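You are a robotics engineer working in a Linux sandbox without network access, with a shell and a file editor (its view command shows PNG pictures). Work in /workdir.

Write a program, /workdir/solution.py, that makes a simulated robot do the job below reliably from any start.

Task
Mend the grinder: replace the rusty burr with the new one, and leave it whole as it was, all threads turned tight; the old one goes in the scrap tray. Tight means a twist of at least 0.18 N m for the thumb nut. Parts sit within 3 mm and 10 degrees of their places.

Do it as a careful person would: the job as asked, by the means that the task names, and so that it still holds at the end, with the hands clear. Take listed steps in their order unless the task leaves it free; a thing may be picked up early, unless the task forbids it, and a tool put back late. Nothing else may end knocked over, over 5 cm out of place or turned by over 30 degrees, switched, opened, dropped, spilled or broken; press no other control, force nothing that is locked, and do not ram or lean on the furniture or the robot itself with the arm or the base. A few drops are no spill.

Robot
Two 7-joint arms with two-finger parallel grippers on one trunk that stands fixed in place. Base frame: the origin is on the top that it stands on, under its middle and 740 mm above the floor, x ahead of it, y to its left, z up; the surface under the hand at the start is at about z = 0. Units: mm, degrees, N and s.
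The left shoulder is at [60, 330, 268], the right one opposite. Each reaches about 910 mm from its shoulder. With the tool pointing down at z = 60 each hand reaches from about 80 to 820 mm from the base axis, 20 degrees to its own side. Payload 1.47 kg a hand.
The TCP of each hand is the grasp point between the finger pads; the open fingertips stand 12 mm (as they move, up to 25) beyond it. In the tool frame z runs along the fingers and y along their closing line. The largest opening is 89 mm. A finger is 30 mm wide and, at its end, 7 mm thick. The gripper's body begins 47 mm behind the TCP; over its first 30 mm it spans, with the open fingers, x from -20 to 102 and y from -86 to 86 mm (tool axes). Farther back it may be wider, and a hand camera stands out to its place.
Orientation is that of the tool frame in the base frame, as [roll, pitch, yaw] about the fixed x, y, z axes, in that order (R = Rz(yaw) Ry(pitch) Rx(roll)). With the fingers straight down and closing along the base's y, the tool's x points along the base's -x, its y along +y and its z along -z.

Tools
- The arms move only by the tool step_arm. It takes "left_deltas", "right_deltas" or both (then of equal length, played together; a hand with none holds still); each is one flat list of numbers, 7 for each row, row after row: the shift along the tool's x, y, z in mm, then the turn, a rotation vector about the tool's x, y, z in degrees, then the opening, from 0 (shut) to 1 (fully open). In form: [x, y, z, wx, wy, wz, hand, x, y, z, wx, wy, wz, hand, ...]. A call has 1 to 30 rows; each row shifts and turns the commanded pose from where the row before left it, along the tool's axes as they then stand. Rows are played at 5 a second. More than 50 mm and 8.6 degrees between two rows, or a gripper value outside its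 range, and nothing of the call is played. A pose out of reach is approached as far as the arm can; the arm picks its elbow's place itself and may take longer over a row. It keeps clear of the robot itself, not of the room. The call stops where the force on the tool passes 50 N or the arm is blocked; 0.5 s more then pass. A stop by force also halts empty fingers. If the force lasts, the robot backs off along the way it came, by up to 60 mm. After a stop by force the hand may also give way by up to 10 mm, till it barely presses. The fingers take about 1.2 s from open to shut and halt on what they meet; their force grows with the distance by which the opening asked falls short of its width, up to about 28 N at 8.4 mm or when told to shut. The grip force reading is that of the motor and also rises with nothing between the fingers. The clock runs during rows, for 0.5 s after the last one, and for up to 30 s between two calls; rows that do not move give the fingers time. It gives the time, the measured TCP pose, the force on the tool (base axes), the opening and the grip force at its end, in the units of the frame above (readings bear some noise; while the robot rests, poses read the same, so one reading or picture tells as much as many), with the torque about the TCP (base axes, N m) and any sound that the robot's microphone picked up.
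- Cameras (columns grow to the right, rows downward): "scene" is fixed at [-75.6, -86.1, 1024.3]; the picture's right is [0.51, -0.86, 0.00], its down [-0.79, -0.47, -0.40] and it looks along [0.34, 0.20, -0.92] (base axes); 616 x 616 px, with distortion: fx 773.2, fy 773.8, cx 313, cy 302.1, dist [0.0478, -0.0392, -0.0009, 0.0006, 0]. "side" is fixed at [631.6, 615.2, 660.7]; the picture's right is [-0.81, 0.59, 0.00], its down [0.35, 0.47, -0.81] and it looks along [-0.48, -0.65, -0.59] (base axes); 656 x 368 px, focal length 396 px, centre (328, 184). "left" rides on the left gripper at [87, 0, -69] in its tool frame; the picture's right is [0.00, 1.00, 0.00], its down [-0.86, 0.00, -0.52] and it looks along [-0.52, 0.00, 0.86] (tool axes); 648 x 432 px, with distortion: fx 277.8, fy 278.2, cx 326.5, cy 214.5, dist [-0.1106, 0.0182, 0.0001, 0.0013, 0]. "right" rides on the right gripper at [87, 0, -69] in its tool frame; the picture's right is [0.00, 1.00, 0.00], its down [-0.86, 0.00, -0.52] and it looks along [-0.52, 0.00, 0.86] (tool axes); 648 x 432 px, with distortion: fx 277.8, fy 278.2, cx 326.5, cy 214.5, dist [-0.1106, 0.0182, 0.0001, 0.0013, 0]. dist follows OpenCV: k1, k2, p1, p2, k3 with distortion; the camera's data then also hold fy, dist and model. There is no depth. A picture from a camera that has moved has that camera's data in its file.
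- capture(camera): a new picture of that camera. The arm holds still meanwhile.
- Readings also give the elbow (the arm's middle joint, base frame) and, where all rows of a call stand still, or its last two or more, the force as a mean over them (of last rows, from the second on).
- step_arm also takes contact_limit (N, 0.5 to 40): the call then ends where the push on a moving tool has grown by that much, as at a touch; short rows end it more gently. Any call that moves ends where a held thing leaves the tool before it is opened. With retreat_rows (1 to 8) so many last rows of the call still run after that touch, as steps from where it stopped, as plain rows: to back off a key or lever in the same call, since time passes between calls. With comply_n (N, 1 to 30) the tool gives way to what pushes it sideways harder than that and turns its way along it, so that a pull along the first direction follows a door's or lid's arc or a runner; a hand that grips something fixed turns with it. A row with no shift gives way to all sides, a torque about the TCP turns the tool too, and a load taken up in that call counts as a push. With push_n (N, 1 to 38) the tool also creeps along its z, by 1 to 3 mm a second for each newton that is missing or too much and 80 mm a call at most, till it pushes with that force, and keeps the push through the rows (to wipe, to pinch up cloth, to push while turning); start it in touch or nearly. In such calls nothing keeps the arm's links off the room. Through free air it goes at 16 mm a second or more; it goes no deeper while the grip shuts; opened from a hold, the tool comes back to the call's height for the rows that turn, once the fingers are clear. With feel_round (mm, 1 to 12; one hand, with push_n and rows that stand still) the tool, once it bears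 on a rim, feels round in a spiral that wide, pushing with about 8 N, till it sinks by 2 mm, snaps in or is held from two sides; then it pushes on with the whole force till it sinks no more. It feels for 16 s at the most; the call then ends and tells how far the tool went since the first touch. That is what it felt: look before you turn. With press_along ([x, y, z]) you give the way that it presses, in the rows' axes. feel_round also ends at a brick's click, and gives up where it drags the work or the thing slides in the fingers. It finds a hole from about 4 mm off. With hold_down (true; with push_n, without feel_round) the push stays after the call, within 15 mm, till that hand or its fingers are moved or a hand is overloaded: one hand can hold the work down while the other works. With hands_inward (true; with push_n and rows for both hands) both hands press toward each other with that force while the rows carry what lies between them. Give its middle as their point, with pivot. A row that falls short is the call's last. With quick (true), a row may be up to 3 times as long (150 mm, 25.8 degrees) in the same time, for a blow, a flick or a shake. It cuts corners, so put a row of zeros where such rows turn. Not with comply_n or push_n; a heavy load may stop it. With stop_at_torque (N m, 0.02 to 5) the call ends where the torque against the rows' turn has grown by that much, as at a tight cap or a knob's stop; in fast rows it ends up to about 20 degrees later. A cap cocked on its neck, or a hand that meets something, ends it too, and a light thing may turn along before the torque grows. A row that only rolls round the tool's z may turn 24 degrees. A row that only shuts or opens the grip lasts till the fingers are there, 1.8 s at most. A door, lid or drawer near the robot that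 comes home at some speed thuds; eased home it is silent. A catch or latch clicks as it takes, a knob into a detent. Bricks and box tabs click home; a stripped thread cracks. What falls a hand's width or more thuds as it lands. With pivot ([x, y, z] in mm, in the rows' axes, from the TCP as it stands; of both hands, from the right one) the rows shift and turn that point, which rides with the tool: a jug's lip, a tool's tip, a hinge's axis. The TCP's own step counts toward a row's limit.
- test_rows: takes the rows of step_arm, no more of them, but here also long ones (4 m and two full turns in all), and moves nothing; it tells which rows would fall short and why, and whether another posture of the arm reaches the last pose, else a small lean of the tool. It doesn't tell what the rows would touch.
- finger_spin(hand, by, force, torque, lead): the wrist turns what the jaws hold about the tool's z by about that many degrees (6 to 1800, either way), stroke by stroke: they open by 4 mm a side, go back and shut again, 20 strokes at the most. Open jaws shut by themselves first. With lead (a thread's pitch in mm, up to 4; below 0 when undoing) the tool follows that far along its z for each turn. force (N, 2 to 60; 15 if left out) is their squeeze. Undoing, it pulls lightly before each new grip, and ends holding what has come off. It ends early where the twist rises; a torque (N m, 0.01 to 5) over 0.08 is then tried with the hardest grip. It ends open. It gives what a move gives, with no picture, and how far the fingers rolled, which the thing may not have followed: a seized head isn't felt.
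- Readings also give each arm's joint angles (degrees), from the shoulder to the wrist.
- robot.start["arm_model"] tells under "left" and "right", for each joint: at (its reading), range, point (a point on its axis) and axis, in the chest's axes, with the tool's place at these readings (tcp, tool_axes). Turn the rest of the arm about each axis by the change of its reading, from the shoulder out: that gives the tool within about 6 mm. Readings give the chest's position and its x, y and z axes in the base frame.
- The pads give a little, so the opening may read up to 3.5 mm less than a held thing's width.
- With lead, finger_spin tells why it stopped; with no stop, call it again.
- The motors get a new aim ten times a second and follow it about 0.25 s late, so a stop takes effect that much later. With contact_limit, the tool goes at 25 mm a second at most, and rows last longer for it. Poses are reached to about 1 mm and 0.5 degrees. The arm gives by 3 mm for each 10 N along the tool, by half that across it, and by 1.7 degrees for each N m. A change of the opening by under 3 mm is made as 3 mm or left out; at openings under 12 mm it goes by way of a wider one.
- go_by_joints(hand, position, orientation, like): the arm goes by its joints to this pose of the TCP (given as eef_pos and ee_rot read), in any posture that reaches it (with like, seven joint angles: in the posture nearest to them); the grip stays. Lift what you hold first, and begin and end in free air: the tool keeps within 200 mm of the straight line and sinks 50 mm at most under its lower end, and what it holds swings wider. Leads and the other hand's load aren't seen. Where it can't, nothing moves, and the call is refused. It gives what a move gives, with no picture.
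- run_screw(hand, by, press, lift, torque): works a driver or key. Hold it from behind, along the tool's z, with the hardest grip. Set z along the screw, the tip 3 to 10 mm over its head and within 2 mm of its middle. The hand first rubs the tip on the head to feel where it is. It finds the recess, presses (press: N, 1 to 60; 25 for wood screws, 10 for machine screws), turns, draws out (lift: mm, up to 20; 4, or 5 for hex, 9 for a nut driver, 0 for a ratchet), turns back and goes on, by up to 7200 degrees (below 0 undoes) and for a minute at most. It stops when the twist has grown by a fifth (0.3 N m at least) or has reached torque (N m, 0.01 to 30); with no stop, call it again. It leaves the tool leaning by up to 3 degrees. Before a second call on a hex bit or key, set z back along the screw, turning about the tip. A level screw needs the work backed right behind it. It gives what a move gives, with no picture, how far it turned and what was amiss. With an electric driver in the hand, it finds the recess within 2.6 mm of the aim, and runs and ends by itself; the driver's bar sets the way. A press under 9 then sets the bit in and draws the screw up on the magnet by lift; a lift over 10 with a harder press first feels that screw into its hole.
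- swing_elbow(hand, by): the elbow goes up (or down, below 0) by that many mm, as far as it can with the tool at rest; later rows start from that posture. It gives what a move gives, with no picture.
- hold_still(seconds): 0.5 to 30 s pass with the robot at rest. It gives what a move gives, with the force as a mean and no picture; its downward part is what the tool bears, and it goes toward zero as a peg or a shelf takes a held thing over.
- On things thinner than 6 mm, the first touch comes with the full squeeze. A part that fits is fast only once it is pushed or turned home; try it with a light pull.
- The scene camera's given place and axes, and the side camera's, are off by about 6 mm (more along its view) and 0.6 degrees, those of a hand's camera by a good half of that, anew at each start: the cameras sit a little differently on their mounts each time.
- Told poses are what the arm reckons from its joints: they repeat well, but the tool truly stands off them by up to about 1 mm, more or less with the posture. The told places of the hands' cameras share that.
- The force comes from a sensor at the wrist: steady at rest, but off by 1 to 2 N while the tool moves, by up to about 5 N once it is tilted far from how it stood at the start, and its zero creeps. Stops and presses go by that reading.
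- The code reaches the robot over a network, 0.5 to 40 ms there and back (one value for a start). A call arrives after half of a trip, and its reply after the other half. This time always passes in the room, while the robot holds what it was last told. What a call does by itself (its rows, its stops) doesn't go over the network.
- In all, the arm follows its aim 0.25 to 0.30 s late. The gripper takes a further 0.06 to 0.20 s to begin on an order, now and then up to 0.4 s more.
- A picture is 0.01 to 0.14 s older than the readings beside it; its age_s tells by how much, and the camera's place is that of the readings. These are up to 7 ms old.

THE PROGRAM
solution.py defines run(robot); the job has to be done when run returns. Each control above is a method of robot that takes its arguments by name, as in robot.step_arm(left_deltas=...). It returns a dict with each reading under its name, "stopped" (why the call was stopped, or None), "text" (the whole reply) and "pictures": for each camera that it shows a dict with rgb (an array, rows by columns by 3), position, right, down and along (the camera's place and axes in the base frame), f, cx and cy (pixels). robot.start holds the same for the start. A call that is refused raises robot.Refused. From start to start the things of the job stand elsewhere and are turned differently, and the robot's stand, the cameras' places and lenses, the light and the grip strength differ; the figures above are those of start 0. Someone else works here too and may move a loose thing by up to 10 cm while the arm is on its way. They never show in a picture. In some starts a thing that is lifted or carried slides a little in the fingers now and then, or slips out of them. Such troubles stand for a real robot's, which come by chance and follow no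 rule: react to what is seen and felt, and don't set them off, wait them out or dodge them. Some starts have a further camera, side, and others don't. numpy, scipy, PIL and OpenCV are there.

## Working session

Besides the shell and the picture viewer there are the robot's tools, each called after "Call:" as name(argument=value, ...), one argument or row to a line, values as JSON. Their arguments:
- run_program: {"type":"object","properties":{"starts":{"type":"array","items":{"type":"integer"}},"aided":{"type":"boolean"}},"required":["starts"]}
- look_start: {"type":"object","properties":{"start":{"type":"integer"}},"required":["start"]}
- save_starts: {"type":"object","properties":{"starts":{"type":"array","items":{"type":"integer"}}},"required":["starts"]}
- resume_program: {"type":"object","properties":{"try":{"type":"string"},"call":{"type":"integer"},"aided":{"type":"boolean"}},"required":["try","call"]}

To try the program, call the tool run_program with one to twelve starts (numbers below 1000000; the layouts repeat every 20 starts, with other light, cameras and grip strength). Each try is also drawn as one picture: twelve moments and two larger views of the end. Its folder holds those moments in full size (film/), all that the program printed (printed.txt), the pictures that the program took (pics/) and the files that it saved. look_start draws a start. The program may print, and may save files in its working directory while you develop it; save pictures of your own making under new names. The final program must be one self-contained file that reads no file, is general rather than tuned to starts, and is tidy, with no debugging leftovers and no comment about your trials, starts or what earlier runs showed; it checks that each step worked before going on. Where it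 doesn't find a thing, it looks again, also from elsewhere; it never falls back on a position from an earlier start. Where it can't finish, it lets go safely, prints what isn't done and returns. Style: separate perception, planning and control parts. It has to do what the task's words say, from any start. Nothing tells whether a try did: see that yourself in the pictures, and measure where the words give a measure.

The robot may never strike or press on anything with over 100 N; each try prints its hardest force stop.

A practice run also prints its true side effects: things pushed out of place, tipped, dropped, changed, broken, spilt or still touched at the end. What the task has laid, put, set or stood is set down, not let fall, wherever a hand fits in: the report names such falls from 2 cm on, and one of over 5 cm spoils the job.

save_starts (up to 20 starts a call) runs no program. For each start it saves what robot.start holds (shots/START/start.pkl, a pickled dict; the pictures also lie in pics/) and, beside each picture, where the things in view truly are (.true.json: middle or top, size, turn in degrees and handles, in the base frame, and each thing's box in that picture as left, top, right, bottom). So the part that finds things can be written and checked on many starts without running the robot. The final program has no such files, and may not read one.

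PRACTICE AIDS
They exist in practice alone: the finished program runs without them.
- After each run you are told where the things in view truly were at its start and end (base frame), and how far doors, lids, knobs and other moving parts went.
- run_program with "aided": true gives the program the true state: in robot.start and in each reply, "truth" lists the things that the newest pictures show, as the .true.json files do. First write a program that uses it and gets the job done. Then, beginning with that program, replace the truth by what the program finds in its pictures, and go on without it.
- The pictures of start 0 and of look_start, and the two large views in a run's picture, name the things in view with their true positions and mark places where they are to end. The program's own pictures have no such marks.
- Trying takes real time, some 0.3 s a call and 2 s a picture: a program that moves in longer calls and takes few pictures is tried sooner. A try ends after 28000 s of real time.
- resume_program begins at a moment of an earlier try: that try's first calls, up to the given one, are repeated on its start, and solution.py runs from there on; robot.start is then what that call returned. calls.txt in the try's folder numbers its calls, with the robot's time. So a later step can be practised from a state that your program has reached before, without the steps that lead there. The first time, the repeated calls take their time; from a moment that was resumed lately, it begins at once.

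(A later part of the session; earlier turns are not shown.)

```bash
cd /workdir && sed -n 961,1460p solution.py
```

```text
@lru_cache(maxsize=None)
def leaning_grasps(part):
    """Grasps across the part's necks and ends from all sides, except where the hand would meet the part elsewhere."""
    yaws, grasps = range(0, 360, 15), []
    holds = [(frame(middle, turn(UP, yaw) @ turn(LEFT, pitch) @ DOWN), width)
             for (middle, width), yaw, pitch in product(part.necks, yaws, range(-176, 181, 8))]
    holds += [(frame(axes=turn(UP, yaw)) @ frame(middle, turn(LEFT, slant - 90) @ turn(UP, roll)), width)
              for (middle, width, slant), yaw, roll in product(part.ends, yaws, (90, -90))]
    for hold, width in holds:
        hold = backed(hold, FINGERTIP - 7)
        x, y, z = apply(inv(hold), part.shape.skin[:800]).T
        beside = (abs(x) < 16) & (abs(y) > width / 2 + 1.5) & (abs(y) < width / 2 + 32) & (z < FINGERTIP + 1)
        if not beside.any() and z.min() > -40:
            grasps.append(Grasp(hold, width))
    return grasps


def rough_grasps(part, pose):
    """Grasps at any angle to the part as it lies, for cramped places."""
    points = apply(pose, part.shape.skin[:500])
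    middles = [middle for middle, *_ in part.necks] + [part.shape.skin.mean(0), 7 * UP]
    for middle, yaw, lean in product(middles, range(0, 360, 15), (0, 15, -15, 35, -35)):
        tool = backed(frame(apply(pose, np.array(middle)), turn(UP, yaw) @ turn(LEFT, lean) @ DOWN), FINGERTIP - 7)
        x, y, z = apply(inv(tool), points).T
        across = y[(abs(x) < 15) & (z < FINGERTIP)]
        if len(across) > 20 and np.ptp(across) < 70 and z.min() > -40:
            hold = inv(pose) @ tool @ frame(LEFT * (across.min() + across.max()) / 2)
            yield Grasp(hold, round(np.ptp(across)) + 1, attitude=pose[2, :3])


def dip_of(tool, grasp):
    """By how much the tool has to be raised for the hand to be clear of the table."""
    points = hand_points(grasp.opening)
    return max(0, np.max(np.where(points[:, 2] > -30, 1, 10) - apply(tool, points)[:, 2]))


def poise(part, grasp):
    """How the grasp can set the part down: (0, tool) upright or (1, tool) lying, with its middle over the origin."""
    back = -grasp.hold[:3, 2]
    side = unit(back * (1, 1, 0))
    rests = [(0, UP, spare) for spare in np.linspace(0, part.topple, 3)]
    if grasp.rough:
        rests = [(1, grasp.attitude, 0)]
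    elif part is LID:
        rests.append((1, UP, 66))  # from there it still falls flat
    else:
        for roll, pitch in part.rests[:2 if part.period == 360 else 1]:
            up = (turn(LEFT, pitch) @ turn(AHEAD, roll))[2]
            rests += [(1, up if roll else up[2] * UP + norm(up[:2]) * side, spare) for spare in (0, 15)]
    for stage, up, spare in rests:
        towards = swing(up, back)
        up = turn(unit(towards), min(spare, norm(towards))) @ up
        pose = frame(axes=turn(swing(up, UP), 1.0))
        lowest = apply(pose, part.shape.skin[:3000])[:, 2].min() - 0.5
        pose[:3, 3] = -apply(pose, part.shape.middle) * (1, 1, 0) - UP * lowest
        tool = pose @ grasp.hold
        dip = dip_of(tool, grasp)
        if lean_of(tool) <= MAX_LEAN and dip <= 6:
            return stage, shifted(tool, dip * UP)
    return None


def awkwardness(part, grasp, pose, lying=300):
    """The cost of taking the part from this pose by a leaning grasp and setting it down; None if that can't be done."""
    ending = poise(part, grasp)
    if ending is None:
        return None
    stage, tool = ending
    leans = lean_of(pose @ grasp.hold), lean_of(tool)
    skew = abs(90 - math.degrees(math.acos(np.clip((pose @ grasp.hold)[2, 1], -1, 1))))
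    outcome = lying if stage else 2 * tilt_of(tool @ inv(grasp.hold))
    return max(leans) + sum(leans) / 4 + 2 * skew * (part is not LID) + outcome


@dataclass
class Plan:
    grasp: Grasp
    goal: str
    route: list  # to the standoff before the grasp


class Planner:
    """Chooses grasps, places and routes for one arm.

    verdict tells of a path whether the arm can follow it, main is the stance of the arm that does the job,
    and failures are the tool poses of grasps that did not work, or only left the part lying again.
    """

    def __init__(self, world, stance, verdict, main, failures):
        self.world, self.stance, self.verdict, self.main, self.failures = world, stance, verdict, main, failures

    def route(self, start, goal, part=None, grasp=None, before=(), after=()):
        """A path between two tool poses that the arm can follow between two other paths, or None."""
        terrain = Terrain(self.world, 22, but=part, least=LOOSE_HEIGHT)
        points = grasp.load(part) if grasp else hand_points(OPENING)
        for low in (True,) if grasp else (False, True):
            for path in self.stance.routes(start, goal, points, terrain, low):
                verdict = self.verdict([*before, *path, *after])
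                if verdict is not Verdict.OTHER_WAY:
                    return path if verdict is Verdict.FREE else None
        return None

    def way_out(self, part, grasp, start):
        """A short level path that takes the held part from under whatever overhangs it."""
        shifts = sorted(disc(45, 5), key=norm)
        tools = [shifted(start, shift + 4 * UP) for shift in shifts]
        rises = Terrain(self.world, 2.5, but=part).rise(tools, apply(inv(grasp.hold), part.shape.skin[:400]))
        if rises[0] < 20 or rises.min() > 0 or self.world.over_grinder(part, start @ inv(grasp.hold)):
            return []
        return [tools[0], *between(tools[0], tools[np.argmax(rises <= 0)], 5)]

    def viewpoints(self, start, point, height, earlier=()):
        """Tool poses above the point, those first that see it freely and from a new side."""
        outward = unit((point - self.stance.shoulder) * (1, 1, 0))
        radius, grinder = self.stance.radius(point), self.world.poses.get(BODY)
        at = point + height * UP + outward * (np.clip(radius, 260, 640) - radius)
        tools = [self.stance.twisted(at + shift, twist) for twist in range(-150, 151, 25)
                 for shift in (0 * UP, -70 * outward if radius > 330 else 70 * outward)]
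        rises = np.maximum(Terrain(self.world, 15).rise(tools, hand_points(OPENING)) + 20, 0)
        rated = []
        for tool, rise in zip(tools, rises):
            tool = shifted(tool, rise * UP)
            apart = min([100] + [abs(wrap(yaw_of(tool) - yaw_of(other))) for other in earlier])
            hidden = grinder is not None and point[2] < 70 and self.world.grinder().shape.hides(
                apply(inv(grinder), point[None]), apply(inv(grinder) @ tool, np.array([87, 0, -69])))[0]
            turning = abs(self.stance.twist(tool) - self.stance.twist(start))
            cost = turning / 5 - apart + rise / 2 + 200 * hidden + 2 * self.stance.crowding(tool)
            rated.append((cost + 0.6 * norm((tool[:3, 3] - at)[:2]), tool))
        return [tool for _, tool in sorted(rated, key=SCORE)]

    def free_places(self, part, start, room, headroom):
        """The best places on the table for the part, with their costs."""
        world, grinder, here = self.world, self.world.poses[BODY][:3, 3], self.world.poses[part]
        places = world.places(grinder, 520, 20)
        cells = World.index(places, 5, room.shape)
        lacks = [abs(stance.radius(places) - 430) - 140 for stance in (self.stance, self.main)]
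        lacks += [160 - places[:, 0], 210 - norm(places, axis=1), 100 - headroom[cells],
                  2 * (45 + part.shape.size / 3 - room[cells])]
        if not world.over_grinder(part, here):
            lacks.append(80 - norm((places - here[:3, 3])[:, :2], axis=1))
        costs = norm(places - grinder, axis=1) + norm((places - start[:3, 3])[:, :2], axis=1) / 4
        costs += 5 * np.maximum(lacks, 0).sum(0)
        return [(costs[k], places[k]) for k in np.argsort(costs)[:120]]

    def regrasp_costs(self, part, grasp, tools):
        """For a part that is set down lying by these tool poses: whether it could not be stood up from there."""
        rest = tools[0] @ inv(grasp.hold)
        rated = [(awkwardness(part, other, rest), other) for other in leaning_grasps(part)
                 if lean_of(rest @ other.hold) <= MAX_LEAN and dip_of(rest @ other.hold, other) <= 3]
        terrain, costs = Terrain(self.world, 15, but=part), np.full(len(tools), 300)
        for _, other in sorted((r for r in rated if r[0] is not None), key=SCORE)[:3]:
            later = tools @ inv(grasp.hold) @ other.hold
            easy = [self.main.within(tool) and not self.main.crowding(tool) for tool in later]
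            costs[easy & (terrain.rise(later, hand_points(other.opening)) < 5)] = 0
        return costs

    def spots(self, part, grasp, start):
        """Tool poses that set the part down on free table, the best first."""
        stance, (stage, tool), heights = self.stance, poise(part, grasp), self.world.heights(5, but=part)
        room, headroom = (5 * cv2.distanceTransform(np.uint8(heights < level), cv2.DIST_L2, 5) for level in (1, 100))
        options = [(cost, frame(place, turn(UP, yaw)) @ tool)
                   for cost, place in self.free_places(part, start, room, headroom) for yaw in range(0, 360, 30)]
        options = [(cost + 4 * stance.crowding(tool), tool) for cost, tool in options if stance.within(tool)]
        if not options:
            return []
        costs, tools = map(np.array, zip(*options))
        outline = apply_each(tools @ inv(grasp.hold), part.shape.skin[:100])
        costs += 10 * np.maximum(45 - room[World.index(outline, 5, room.shape)].min(1), 0)
        blocked, cramped = (Terrain(self.world, margin, but=part).rise(tools, grasp.load(part)) > 1
                            for margin in (10, 30))
        twists = np.array([stance.twist(tool) for tool in tools])
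        costs += 100 * cramped + abs(twists - stance.twist(start)) / 5 + np.maximum(abs(twists) - 110, 0)
        if stage and not grasp.rough:
            costs += self.regrasp_costs(part, grasp, tools)
            costs += [300 * any(alike(tool, other, 60, 45) for other in self.failures) for tool in tools]
        return self.varied(tools[k] for k in np.argsort(costs) if not blocked[k])

    @staticmethod
    def varied(tools):
        chosen = []
        for tool in islice(tools, 600):
            if all(gap(tool, other) > 90 or abs(wrap(yaw_of(tool) - yaw_of(other))) > 50 for other in chosen):
                chosen.append(tool)
        return chosen

    def effort(self, tool, start):
        """The cost of bringing the hand from start to this pose: twisting, and nearness to its limits."""
        twist = self.stance.twist(tool)
        return abs(twist - self.stance.twist(start)) / 4 + max(0, abs(twist) - 110) + 4 * self.stance.crowding(tool)

    def tray_spots(self, part, grasp, start):
        tray, tool = self.world.poses[TRAY], poise(part, grasp)[1]
        offsets = np.array(list(product((0, -15, 15, -30, 30), (0, -15, 15), [TRAY_FLOOR])))
        tools = [tray @ frame(offset, turn(UP, yaw)) @ tool for offset in offsets for yaw in range(0, 360, 30)]
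        rises = Terrain(self.world, 8, but=part).rise(tools, grasp.load(part))
        tools = [tool for tool, rise in zip(tools, rises) if rise <= 2 and self.stance.within(tool)]
        tools.sort(key=lambda tool: gap(tool @ inv(grasp.hold), tray) + self.effort(tool, start) / 2)
        return self.varied(tools)

    def seats(self, part, grasp, start):
        """Tool poses that seat the part in the grinder; the lid, if it can, as it was."""
        options = []
        for yaw in range(0, 360, part.period or 45):
            tool = self.world.seat(part) @ frame(axes=turn(UP, yaw)) @ grasp.hold
            if self.stance.within(tool):
                cost = self.stance.strain(tool) if part is NUT else 100 * (part is LID and yaw != 0)
                options.append((cost + self.effort(tool, start), tool))
        return [tool for _, tool in sorted(options, key=SCORE)]

    def delivery(self, part, grasp, goal, start, before=(), tries=8):
        """The path that carries the part to just above its goal, and the tool pose there; or None."""
        targets = {'aside': self.spots, 'tray': self.tray_spots, 'seat': self.seats}[goal](part, grasp, start)
        for target in targets[:tries]:
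            above = shifted(target, UP * (SPINDLE_TIP + 12 - part.seat if goal == 'seat' else LOOSE_HEIGHT + 12))
            path = self.route(start, above, part, grasp, before, [target, backed(target, 80)])
            if path is not None:
                return path, target
        return None

    def clear_grasps(self, part, grasps, shifts, margin=2.5):
        """Those grasps that the hand has room for, with a cost for lack of room.

        Where need be they are raised a little, opened less wide or shifted sideways.
        With no margin they may lack some depth; the hand then goes by feel.
        """
        pose = self.world.poses[part]
        tight, roomy = Terrain(self.world, margin, but=part), Terrain(self.world, 15, but=part)
        for grasp in grasps:
            if lean_of(pose @ grasp.hold) > MAX_LEAN or not self.stance.within(pose @ grasp.hold):
                continue
            for shift, slack in product(shifts, (grasp.slack, 9) if margin else (9, 5)):
                tool = pose @ grasp.hold @ frame(shift * AHEAD)
                opening, shut = round(grasp.width + slack), 0 if grasp.rough else round(grasp.width)
                points = hand_points(opening) if self.world.on_spindle(pose) else swept_points(opening, shut)
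                lack = tight.rise([backed(tool, distance) for distance in (0, 15, 30, STANDOFF)], points).max()
                lack = max(0, lack + 0.6 * margin, tight.rise([tool], points[points[:, 2] < -30])[0] + 8)
                if lack <= (5 if margin else 13):
                    tool = shifted(tool, min(lack, 5 if margin else 3) * UP)
                    cost = 60 * (roomy.rise([tool], points)[0] > 0) + max(5 * lack, 2 * lack ** 2 - 25)
                    cost += 6 * (abs(shift) + grasp.slack - slack)
                    yield cost, replace(grasp, hold=inv(pose) @ tool, slack=slack)
                if lack <= 5:
                    break

    def first_feasible(self, part, options, start, tries):
        """The cheapest of the options (cost, grasp, goal) that the arm can both take and deliver."""
        rated, tried = [], []
        for cost, grasp, goal in options:
            tool = self.world.poses[part] @ grasp.hold
            failed = sum(alike(tool, other, 30, 25) for other in self.failures)
            rated.append((cost + self.effort(tool, start) + 120 * failed, tool, grasp, goal))
        for _, tool, grasp, goal in sorted(rated, key=SCORE):
            if len(tried) >= tries or any(alike(tool, other, 30, 14) for other in tried):
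                continue
            tried.append(tool)
            route = self.route(start, backed(tool), after=[tool])
            if route is not None and self.delivery(part, grasp, goal, tool, [*route, tool], tries=4):
                return Plan(grasp, goal, route)
        return None

    def direct_options(self, part, goal):
        """Grasps from straight above, which can take an upright part all the way."""
        pose = self.world.poses[part]
        for cost, grasp in self.clear_grasps(part, working_grasps(part) if tilt_of(pose) < 10 else [], [0]):
            if part is LID and goal == 'seat':
                seated = self.world.seat(part) @ grasp.hold
                cost += 3 * self.effort(seated, seated)
            if part is NUT and self.world.on_spindle(pose):
                cost += self.stance.strain(pose @ grasp.hold)
            yield cost, grasp, goal

    def leaning_options(self, part, goal, margin):
        """All other grasps, which take the part to a better pose on free table, or to the tray."""
        shifts = (0, 5, -5) if margin else (0, 5, -5, 10, -10)
        for cost, grasp in self.clear_grasps(part, leaning_grasps(part), shifts, margin):
            awkward = awkwardness(part, grasp, self.world.poses[part], 0 if goal == 'tray' else 300)
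            if awkward is not None:
                yield cost + awkward, grasp, 'tray' if goal == 'tray' else 'aside'

    def rough_options(self, part, margin):
        """The last resort: grasps that only get the part out of a cramped place."""
        pose = self.world.poses[part]
        for cost, grasp in self.clear_grasps(part, rough_grasps(part, pose), (0, 6, -6), margin):
            if poise(part, grasp):
                yield cost + 2 * grasp.width + lean_of(pose @ grasp.hold), grasp, 'aside'

    def plan(self, part, goal, start):
        """The first plan that works, by ever less handy grasps and in the end with no room to spare; or None."""
        tiers = [(self.direct_options(part, goal), 8)]
        for margin in (2.5, 0):
            tiers += [(self.leaning_options(part, goal, margin), 40), (self.rough_options(part, margin), 20)]
        return next(filter(None, (self.first_feasible(part, options, start, tries) for options, tries in tiers)), None)


# ---------------------------------------------------------------------------- control

class Mishap(Exception):
    """A step went wrong in a way that a new attempt may mend."""

    weight = 1  # how much patience it costs


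class OutOfReach(Mishap):
    """The arm fell short of a pose without touching anything."""


class Collision(Mishap):
    """The arm ran into something."""

    weight = 10


class Lost(Mishap):
    """A thing is nowhere to be seen."""

    weight = 10


class Blocked(Mishap):
    """Neither hand can get at a thing."""

    weight = 8


class Stuck(Exception):
    """The job cannot be finished."""


class Arm:
    """One arm: keeps track of its commanded pose and turns paths into rows."""

    def __init__(self, robot, side):
        self.robot, self.side = robot, side
        self.stance = Stance(robot.start['arm_model'][side]['point'][0])
        self.mount, self.calibrated = Mount((3, 3, 6, 0.3, 0.3, 0.3)), False
        self.opening, self.held_width = FULL_OPENING, None
        self.note(robot.start)
        self.aim = self.pose

    def note(self, reply):
        def reading(name):
            return np.array(reply[f'{self.side}_{name}'], float)

        self.pose = frame(reading('eef_pos'), Rotation.from_euler('xyz', reading('ee_rot'), degrees=True).as_matrix())
        self.width, self.force, self.torque = float(reading('grip_width')), reading('wrist_force'), reading('ft_torque')
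        swivel, _, upper_arm, _, _, wrist, _ = reading('joint angles')
        self.contorted = max(abs(swivel), abs(upper_arm)) > 115 or wrist < 15
        return reply

    def rows(self, path):
        rows = []
        for a, b in zip([self.aim, *path], path):
            step = inv(a) @ b
            rotation = Rotation.from_matrix(step[:3, :3]).as_rotvec(degrees=True)
            rows += [*step[:3, 3], *rotation, self.opening / FULL_OPENING]
        return {f'{self.side}_deltas': [round(float(value), 4) for value in rows]}

    def verdict(self, path):
        """Asks the robot, without moving, whether the arm can follow the path."""
        if not path:
            return Verdict.FREE
        stride = math.ceil(len(path) / 30)
        try:
            text = self.robot.test_rows(**self.rows(path[::-stride][::-1]))['text']
        except self.robot.Refused:
            return Verdict.OTHER_WAY
        if not re.search(r'\(row \d+:', text):
            return Verdict.FREE
        return Verdict.BARRED if 'no clear posture' in text else Verdict.OTHER_WAY

    def reaches(self, path):
        return self.verdict(path) is Verdict.FREE

    def follow(self, path, **limits):
        """Plays the path. Tells whether it ran to its end, rather than to one of the limits asked for."""
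        for first in range(0, len(path), 30):
            piece = path[first:first + 30]
            reply = self.note(self.robot.step_arm(**self.rows(piece), **limits))
            why = reply['stopped'] or ('out of reach' if 'out of reach' in reply['text'] else '')
            if "row's line" in why and gap(self.aim, piece[-1]) < 1.5:
                self.aim = shifted(piece[-1], UP * (self.pose[2, 3] - piece[-1][2, 3]))
            else:
                self.aim = self.pose if why or 'push_n' in limits else piece[-1]
            if 'left the tool' in why or (self.held_width and self.width < self.held_width - 5):
                self.held_width = None
                raise Mishap('it slipped from the fingers')
            touched = 'asked' in why or 'push_n' in limits or ('contact_limit' in limits and 'force' in why)
            if why and not touched:
                raise Collision('the arm ran into something') if reply['stopped'] else OutOfReach('the arm fell short')
            if why:
                return False
        return True

    def line(self, goal, shift=45.0, **limits):
        return self.follow(between(self.aim, goal, shift), **limits)

    def level(self, height, shift=45.0, **limits):
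        return self.line(shifted(self.aim, UP * (height - self.aim[2, 3])), shift, **limits)

    def settle(self, goal):
        """Brings the measured pose to the goal, in free air."""
        for _ in range(3):
            if gap(self.pose, goal) < 0.5 and alike(self.pose, goal, 1.6, 0.8):
                break
            self.aim = self.pose
            self.line(goal)
        self.aim = goal

    def roll(self, angle, rise=0.0, step=24.0, **limits):
        """Turns about the tool's z: clockwise from above for angles over 0."""
        count = math.ceil(abs(angle) / step - 1e-6)
        return self.follow([shifted(self.aim @ frame(axes=turn(UP, angle * k / count)), UP * rise * k / count)
                            for k in range(1, count + 1)], **limits)

    def draw_back(self, distance, direction=None):
        """Draws the open hand back, or in that direction, as far as it can; it turns first where that helps."""
        by = distance * (-self.aim[:3, 2] if direction is None else direction)
        starts = [self.aim @ frame(axes=turn(UP, angle)) for angle in (0, 15, -15, 40, -40)]
        paths = [between(self.aim, start) + between(start, shifted(start, by), 15) for start in starts]
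        with suppress(OutOfReach):
            self.follow(next(filter(self.reaches, paths), paths[0]))

    def rise_to(self, height):
        if self.aim[2, 3] < height:
            self.draw_back(height - self.aim[2, 3], UP)

    def press(self, force, feel):
        self.follow([self.aim] * 2, push_n=force, feel_round=feel)

    def open(self, opening=OPENING):
        self.held_width = None
        if opening != self.opening:
            self.opening = opening
            self.follow([self.aim])

    def close(self, width, rough=False):
        self.opening = 0
        self.follow([self.aim])
        if not (2 if rough else width - 4.5) < self.width < width + 5:
            raise Mishap(f'the fingers closed to {self.width:.0f} mm instead of {width:.0f}')
        self.held_width = self.width

    def picture(self):
        shot = self.robot.capture(camera=self.side)['pictures'][self.side]
        return Picture(shot, self.mount, self.pose, self.width)

    def go_aside(self, idle):
        """Goes high up on its own side; an idle arm also turns its shoulder away from the work."""
        goal = self.stance.twisted(np.array([370, 560 * self.stance.side, 400.0]), 0)
        like = [85, -45, -70, 100, -40, 110, 0] if idle else [-36, -10, 0, 100, 0, 100, 0]
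        try:
            self.note(self.robot.go_by_joints(hand=self.side, position=goal[:3, 3].tolist(), like=like,
                                              orientation=[180, 0, float(wrap(yaw_of(goal) + 180))]))
        except self.robot.Refused:
            return False
        self.aim = goal if gap(self.pose, goal) < 5 else self.pose
        return gap(self.pose, goal) < 30


class Job:
    """Takes each part to its goal in turn: 'aside' on the table, into the 'tray', or to its 'seat' in the grinder."""

    TIGHT = 0.3  # N m, with a margin for the torque sensor
    SURE = 0.46  # the rating from which several views are believed

    def __init__(self, robot):
        self.arm, self.idle = Arm(robot, 'right'), Arm(robot, 'left')
        self.robot, self.world = robot, World([self.arm.stance.shoulder, self.idle.stance.shoulder, 0 * UP])
        self.main = self.arm  # the other one only fetches what is out of its reach
        self.scene_mount = Mount((6, 6, 10, 0.6, 0.6, 0.6))
        self.held = None  # the part in the fingers and its grasp
        self.last_seen, self.doubts, self.failures = {}, [], []

    @property
    def planner(self):
        return Planner(self.world, self.arm.stance, self.arm.verdict, self.main.stance, self.failures)

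    # ---- looking

    def scene(self):
        return Picture(self.robot.capture(camera='scene')['pictures']['scene'], self.scene_mount)

    def go_to(self, goals):
        """Takes the empty hand to the first of the poses that it can reach. Tells whether there is one."""
        for goal in goals:
            path = self.planner.route(self.arm.aim, goal)
            with suppress(OutOfReach):
                if path is not None:
                    return self.arm.follow(path)
        return False

    def park(self, idle=False):
        """Takes the empty hand high up and to its own side, which also brings the arm into a plain posture."""
        arm = self.arm
        arm.open()
        if not self.go_to([arm.stance.aloft(400, 0), arm.stance.aloft(450, 40)]):
            arm.rise_to(400)
        return arm.pose[2, 3] > 320 and arm.go_aside(idle)
```

```bash
cd /workdir && sed -n 1461,1920p solution.py
```

```text
    def travel(self, goals):
        """Goes to one of the poses, if need be by way of the arm's plain posture."""
        if not self.arm.contorted and self.go_to(goals):
            return True
        self.park()
        return self.go_to(goals)

    def look_at(self, point, height, count=1):
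        """Pictures of the point from as many sides."""
        pictures, earlier = [], []
        for _ in range(count):
            if self.travel(self.planner.viewpoints(self.arm.aim, point, height, earlier)[:12]):
                earlier.append(self.arm.aim)
                pictures.append(self.arm.picture())
        return pictures

    def survey(self):
        """Pictures of the whole table: from high above several parts of it, and by the scene camera."""
        stance = self.arm.stance
        for radius, inward, twist in ((430, 50, 0), (560, 72, 0), (430, 50, 120), (430, 20, -120), (380, -10, 0)):
            if self.travel([stance.aloft(radius, inward, twist), stance.aloft(radius, inward, twist / 2)]):
                picture = self.arm.picture()
                self.world.carve(picture)
                yield picture
        yield self.scene()

    def get_ready(self):
        """Clears the view, finds the grinder, chooses the arm for it and maps what stands around."""
        world, arms = self.world, (self.arm, self.idle)
        if not all([arm.go_aside(idle=arm is self.idle) for arm in arms[::-1]]):
            self.idle.go_aside(idle=True)
        self.arm.open()
        scene = self.scene()
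        world.carve(scene)
        self.find_grinder(scene)
        if min(arms, key=lambda arm: abs(arm.stance.radius(world.poses[BODY][:3, 3]) - 450)) is not self.arm:
            self.swap_arms()
        self.main = self.arm
        pictures = [scene, *islice(self.survey(), 1), *self.calibrate()]
        fit(world.grinder().shape, world.poses[BODY], [(scene, scene.hidden())], [0.01] * 6, 20, self.scene_mount)
        leaflet = find_leaflet([(picture, picture.hidden(world.things())) for picture in pictures])
        if leaflet is not None:
            world.poses[LEAFLET] = leaflet
        for part in (TRAY, NEW_BURR):
            rating, pose = world.agreed(part, pictures)
            if rating > self.SURE:
                world.poses[part] = pose
        for picture in pictures[1:]:
            world.carve(picture)

    def find_grinder(self, scene):
        """Seeks the grinder in the scene picture, and failing that with the hand camera."""
        whole = grinder_with(COVER)
        places = grid(np.arange(60, 640, 8), np.arange(-560, 560, 8), [0]).reshape(-1, 3)
        for picture in chain([scene], self.survey()):
            for rating, pose in search(whole, picture, picture.hidden(), places, resting_poses(whole))[:1]:
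                if rating > 0.45:
                    self.world.poses[BODY] = pose
                    self.world.poses.update({part: self.world.seat(part) for part in (OLD_BURR, *COVER)})
                    self.world.carve(picture)
                    return
        raise Stuck('the grinder is not to be seen')

    def calibrate(self):
        """Finds the hand camera's true mount, and the grinder's exact pose, from views all round it."""
        world, whole = self.world, self.world.grinder()
        self.arm.calibrated = True
        pictures = self.look_at(world.poses[BODY][:3, 3] + 100 * UP, 150, 4)
        if len(pictures) < 2:
            raise Mishap('the hand cannot get above the grinder')
        views, pose = [(picture, picture.hidden()) for picture in pictures], world.poses[BODY]
        first = self.arm is self.main
        if first:
            places = disc(56, 4)
            found = [sighting for view in views[:2] for sighting in search(whole, *view, places, [pose])]
            pose = max(found + [(0, pose)], key=SCORE)[1]
        slack = np.array([10, 10, 0.01, 0.01, 0.01, 5]) * (1 if first else 0.05)
        for start in (10, 3):
            pose = fit(whole.shape, pose, views, slack, start, self.arm.mount)
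        if np.mean([Evidence(*view, 1).judge(whole.shape, pose) for view in views]) < 0.4:
            raise Mishap('the grinder does not look as expected from close by')
        if first:
            world.place_grinder(pose)
        return pictures

    def swap_arms(self):
        if not self.park(idle=True):
            raise Blocked('the arm cannot make way for the other')
        self.arm, self.idle = self.idle, self.arm
        self.arm.go_aside(idle=False)
        self.arm.open()

    def examine(self, part, guess):
        """Looks closely at a guess from several sides. Gives the rating and pose that suit those pictures best."""
        world, middle, best = self.world, apply(guess, part.shape.middle), (0, guess)
        pictures = self.look_at(middle, 70 + part.shape.size / 2, 3)
        for picture in pictures:
            world.carve(picture)
        for sightings, doubt in ((world.sightings, 0), (world.propped_sightings, 0.05)):
            poses = [pose for picture in pictures for _, pose in sightings(part, picture, middle, 48)[:3]]
            if poses:
                rating, pose = world.reconcile(part, pictures, poses)
                mirroring = 0.15 * world.in_hopper(pose)  # the hopper tints what lies in it
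                best = max(best, (rating + mirroring - doubt, pose), key=SCORE)
            if best[0] > 0.55:
                break
        world.review(pictures, but=part)
        rating, pose = best
        if not part.period and tilt_of(pose) < 10:
            pose = frame(pose[:3, 3], turn(UP, bearing(self.last_seen[part][:, 0])))
        return rating, pose

    def guesses(self, part, point, close_ups):
        """Poses that the part may have: clear sightings nearby, the grinder's top, clear ones anywhere, faint ones."""
        faint, top = [], shifted(self.world.poses[BODY], UP * (125 - part.shape.middle[2]))
        for pictures, radius, others in ((close_ups, 250, [top] if part.seat else []), (self.survey(), 600, [])):
            for picture in pictures:
                found = self.world.sightings(part, picture, point, radius)[:2]
                yield from (pose for rating, pose in found if rating > 0.45)
                faint += found
            yield from others
        yield from (pose for _, pose in sorted(faint, key=SCORE, reverse=True)[:6])

    def finds(self, part):
        """Rated poses of the part: on the spindle if it was lost there, then wherever something is like it."""
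        near = self.last_seen.get(part, self.world.poses[BODY])
        point, over_grinder = near[:3, 3] * (1, 1, 0), gap(near, self.world.poses[BODY]) < 60
        close_ups = self.look_at(point + 100 * over_grinder * UP, 260 - 100 * over_grinder)
        for picture in close_ups if over_grinder and part.seat else ():
            rating, pose = self.world.sighting_on_spindle(part, picture)
            yield (rating + 0.04 if rating > 0.42 else min(rating + 0.2, self.SURE)), pose
        tried = []
        for guess in self.guesses(part, point, close_ups):
            if all(gap(guess, other) > 30 for other in tried):
                tried.append(guess)
                yield self.examine(part, guess)

    def find(self, part):
        """Notes the part's pose. Failing a sure find, the best doubtful one is believed, but only once."""
        best = 0.34, None
        for rating, pose in self.finds(part):
            if rating > self.SURE:
                self.world.locate(part, pose)
                return
            if rating > best[0] and not any(part is other and gap(pose, at) < 10 for other, at in self.doubts):
                best = rating, pose
        if best[1] is None:
            raise Lost('it is not to be seen')
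        self.world.locate(part, best[1])
        self.doubts.append((part, best[1]))

    def forget(self, part, near=None):
        pose = self.world.poses.pop(part, None)
        if near is not None or pose is not None:
            self.last_seen[part] = pose if near is None else near

    # ---- taking and putting

    def pick(self, part, plan):
        """Looks at the part from the standoff, again if it is still moving, and grasps it."""
        world, arm, grasp = self.world, self.arm, plan.grasp
        arm.follow(plan.route[:-2])
        if not arm.follow(plan.route[-2:], contact_limit=12):
            raise Mishap('the hand met something')
        arm.open(grasp.opening)
        if not world.over_grinder(part, world.poses[part]):
            picture = arm.picture()
            believed, pose = world.poses[part], world.confirm(part, picture)
            world.follow_moves(picture, but=part)
            if pose is None:
                raise Mishap('it is not where it was')
            world.poses[part] = pose
            if gap(pose, believed) > 4 or not (same_pose(part, pose, believed, 8, 8) and alike(pose, believed, 45, 10)):
                return False
        tool = world.poses[part] @ grasp.hold
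        if not arm.line(backed(tool, 30), contact_limit=10):
            raise Mishap('the hand met something')
        arm.settle(backed(tool, 30))
        shortfall = 11 if grasp.slack < 10 else 5  # in a cramped place a shallow grasp is worth trying
        if not arm.line(tool, 5, contact_limit=6) and arm.pose[2, 3] > tool[2, 3] + shortfall:
            raise Mishap('the fingers met something')
        arm.close(grasp.width, grasp.rough)
        off = (inv(tool) @ arm.pose)[:3, 3] * (1, 0, 1)  # the fingers centre the part between them
        self.held = part, replace(grasp, hold=grasp.hold @ frame(off))
        return True

    def held_pose(self):
        return self.arm.pose @ inv(self.held[1].hold)

    def lift_off_grinder(self):
        rise = SPINDLE_TIP + 12 - self.held_pose()[2, 3]
        if rise > 0 and not self.arm.level(self.arm.aim[2, 3] + rise, 8, contact_limit=20):
            raise Mishap('it catches in the grinder')

    def carry(self, goal):
        part, grasp = self.held
        self.arm.follow(self.planner.way_out(part, grasp, self.arm.aim), contact_limit=10)
        delivery = self.planner.delivery(part, grasp, goal, self.arm.aim)
        if delivery is None:
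            raise Mishap('there is no way to its place')
        self.arm.follow(delivery[0])
        return delivery[1]

    def let_go(self, target, retreat=STANDOFF):
        part, grasp = self.held
        self.arm.open(grasp.opening)
        self.held, self.world.poses[part] = None, target @ inv(grasp.hold)
        self.arm.draw_back(retreat)
        self.arm.open()

    def lower(self, goal):
        """Carries the held part to its goal and lowers it till it touches down. Gives the tool's pose there."""
        (part, grasp), arm, world = self.held, self.arm, self.world
        for _ in range(5):
            target = self.carry(goal)
            world.poses[part] = self.held_pose()
            if world.follow_moves(arm.picture(), but=part):
                continue
            if arm.level(target[2, 3] + 14, 15, contact_limit=5):
                arm.level(target[2, 3] - 8, 2.5, contact_limit=3)
                return target
            if grasp.rough:
                return target
            if goal == 'aside':
                world.block(world.poses[part][:3, 3])
            arm.level(target[2, 3] + LOOSE_HEIGHT)
        raise Mishap('its place is not free')

    def set_down(self, goal):
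        part, world = self.held[0], self.world
        self.let_go(self.lower(goal))
        world.poses[part] = settled(part, world.poses[part], TRAY_FLOOR * (goal == 'tray'))
        picture = self.arm.picture()
        pose = world.confirm(part, picture)
        if pose is None or not same_pose(part, pose, world.poses[part], 15, 25):
            raise Mishap('it did not stay where it was set down')
        world.poses[part] = pose
        world.follow_moves(picture, but=part)

    def insert(self):
        """Lowers the held part over the spindle, feeling for the way where it catches."""
        part, arm = self.held[0], self.arm
        target = self.carry('seat')
        arm.settle(arm.aim)
        for attempt in range(5):
            arm.level(target[2, 3] - 6, 4, contact_limit=5)
            if arm.pose[2, 3] < target[2, 3] + 5.5:
                break
            if attempt % 2 and part.period:
                arm.follow([arm.aim @ frame(axes=turn(UP, a)) for a in (4, 8, 12, 4, -4, -8, -12, -4, 0)], push_n=4)
            else:
                arm.press(5, 3 + attempt / 2)
        else:
            self.lift_off_grinder()
            self.set_down('aside')
            raise Mishap('it did not go home')
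        self.let_go(target, 250 - target[2, 3])
        self.world.poses[part] = self.world.seat(part)
        if part in COVER:
            rating, pose = self.world.sighting_on_spindle(part, arm.picture())
            if rating < 0.33 or pose[2, 3] > part.seat + 7:
                raise Mishap('it does not look seated')

    # ---- the thumb nut

    def stroke(self):
        """The twists between which the hand can turn above the spindle."""
        arm = self.arm
        at, limits = self.world.seat(NUT)[:3, 3] + NUT.grip * UP, []
        now = arm.stance.twist(arm.aim)
        for sign in (-1, 1):
            ends = [t for t in range(150 * sign, round(now), -10 * sign)
                    if arm.reaches([arm.stance.twisted(at, w) for w in np.linspace(now, t + 12 * sign, 24)])][:1]
            limits.append(ends[0] if ends else now)
        span = (limits[1] - limits[0]) // 45 * 45
        if span < 45:
            raise Stuck('the wrist has no room to turn the nut')
        return limits[0], limits[0] + span

    def turn_to(self, twist):
        """Turns the hand about the spindle, and centres it there."""
        arm = self.arm
        arm.roll(arm.stance.twist(arm.aim) - twist)
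        arm.settle(arm.stance.twisted(np.array([*self.world.poses[BODY][:2, 3], arm.aim[2, 3]]), twist))

    def on_thread(self):
        """Pulls lightly at the held nut."""
        height, force = self.arm.aim[2, 3], self.arm.force[2]
        self.arm.level(height + 4)
        caught = self.arm.force[2] < force - 3.5
        if caught:
            self.arm.level(height)
        return caught

    def unscrew(self):
        """Turns the held nut up, stroke by stroke, till it comes away in the fingers."""
        arm, (low, high) = self.arm, self.stroke()
        for _ in range(int(4000 / (high - low))):
            arm.open(NUT.width + 12)
            self.turn_to(low)
            arm.close(NUT.width)
            arm.roll(low - high, rise=(high - low) / 360 * PITCH)
            if not self.on_thread() and arm.level(arm.aim[2, 3] + 10, 3, contact_limit=7):
                return
        raise Stuck('the thumb nut does not come off')

    def start_thread(self, low, high):
        """Feels the nut onto the spindle's tip and turns it till the thread has caught."""
        arm = self.arm
        for _ in range(4):
            self.turn_to(high)
            arm.level(SPINDLE_TIP + 4 + NUT.grip, 4, contact_limit=4)
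            arm.press(6, 5)
            arm.level(arm.aim[2, 3] - 0.3)
            arm.roll(high - low, rise=(low - high) / 360 * PITCH, stop_at_torque=0.25)
            if self.on_thread():
                return
            arm.level(SPINDLE_TIP + 12 + NUT.grip)
        self.set_down('aside')
        raise Mishap('its thread did not catch')

    def tighten(self, low, zero):
        """One stroke, in small steps wherever the nut resists. Tells whether it is tight."""
        arm, careful = self.arm, 0
        while (room := arm.stance.twist(arm.aim) - low) > 3:
            if careful:
                arm.roll(3)
            elif arm.roll(room, rise=-room / 360 * PITCH, step=12, stop_at_torque=0.15):
                return False
            else:
                careful = 8
            twist = arm.torque[2] - zero
            if twist >= self.TIGHT:
                return True
            careful = 8 if twist > 0.1 else careful - 1
        return False

    def screw_on(self):
        """Carries the held nut to the spindle and turns it down, stroke by stroke, till it is tight."""
        arm, target = self.arm, self.carry('seat')
        low, high = self.stroke()
        self.start_thread(low, high)
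        for _ in range(int(4000 / (high - low))):
            arm.open(NUT.width + 12)
            arm.level(target[2, 3] + 1)
            self.turn_to(high)
            zero = arm.torque[2]
            arm.close(NUT.width)
            if self.tighten(low, zero):
                break
        else:
            self.let_go(target, 60)
            raise Stuck('the thumb nut does not get tight')
        self.let_go(target, 60)
        self.world.poses[NUT] = self.world.seat(NUT)

    # ---- the job

    def arrived(self, part, goal):
        """Whether the part lies where it should; a seat counts only once the hand has felt it home."""
        pose = self.world.poses[part]
        if goal == 'tray':
            return self.world.in_tray(part, pose)
        return goal == 'aside' and not self.world.over_grinder(part, pose)

    def plan(self, part, goal):
        """A plan from where the hand is, or else from the arm's plain posture; None if there is none."""
        plan = None if self.arm.contorted else self.planner.plan(part, goal, self.arm.aim)
        if plan is None:
            self.park()
            plan = self.planner.plan(part, goal, self.arm.aim)
        return plan

    def carry_out(self, part, plan):
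        """Tells whether the part was taken to the plan's goal, rather than seen to call for a new plan."""
        if not self.pick(part, plan):
            return False
        if part is NUT and self.world.on_spindle(self.world.poses[part]):
            self.unscrew()
        if self.world.over_grinder(part, self.world.poses[part]):
            self.lift_off_grinder()
        if plan.goal != 'seat':
            self.set_down(plan.goal)
        elif part is NUT:
            self.screw_on()
        else:
            self.insert()
        return True

    def attempt(self, part, goal):
        """Takes one step towards getting the part to its goal. Tells whether it is there."""
        for thing in (part, TRAY) if goal == 'tray' else (part,):
            if thing not in self.world.poses:
                self.find(thing)
        if self.arrived(part, goal):
            return True
        helping = self.arm is not self.main
        if not self.arm.calibrated:
            self.calibrate()
        plan = self.plan(part, 'aside' if helping else goal)
        if plan is None:
            self.swap_arms()
            if helping:
                raise Blocked('neither hand can get at it')
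            return False
        self.failures.append(self.world.poses[part] @ plan.grasp.hold)
        done = self.carry_out(part, plan)
        if not done or tilt_of(self.world.poses[part]) < 10:
            self.failures.pop()
        if done and helping:
            self.swap_arms()
        return done and (plan.goal == 'seat' or self.arrived(part, goal))

    def free_hand(self):
        """Sets down what is still held, opens the fingers and draws them clear."""
        arm = self.arm
        if arm.held_width and not self.world.in_hopper(self.held_pose()):
            with suppress(Mishap):
                self.set_down('aside')
                return
        if arm.held_width:
            with suppress(Mishap):
                arm.level(FINGERTIP, 4, contact_limit=4)
        if self.held:
            self.forget(self.held[0], near=self.held_pose())
        self.held = None
        with suppress(Mishap):
            arm.open(min(FULL_OPENING, arm.opening or round(arm.width) + 12))
            arm.draw_back(STANDOFF)
            arm.open()

    def bring(self, part, goal):
        """Gets the part to its goal, seeking it anew after each mishap."""
        if self.arm is not self.main:
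            self.swap_arms()
        patience = 30
        while patience > 0:
            try:
                if self.attempt(part, goal):
                    return
                patience -= 1
            except Mishap as mishap:
                if isinstance(mishap, Lost) and goal == 'aside':
                    return  # it is off the grinder, and is sought again when it is needed
                print(f'{part.name}: {mishap}')
                patience -= mishap.weight
                if not self.held and not isinstance(mishap, OutOfReach):
                    self.forget(part)
                self.free_hand()
                if isinstance(mishap, OutOfReach):
                    with suppress(Mishap):
                        self.park()
        raise Stuck(f'the {part.name} cannot be brought to its place')

    def check_tray(self):
        """Makes sure that the rusty burr is still in the tray."""
        for picture in self.look_at(self.world.poses[TRAY][:3, 3], 170):
            self.world.follow_moves(picture, but=None)
            for part in (TRAY, OLD_BURR):
```

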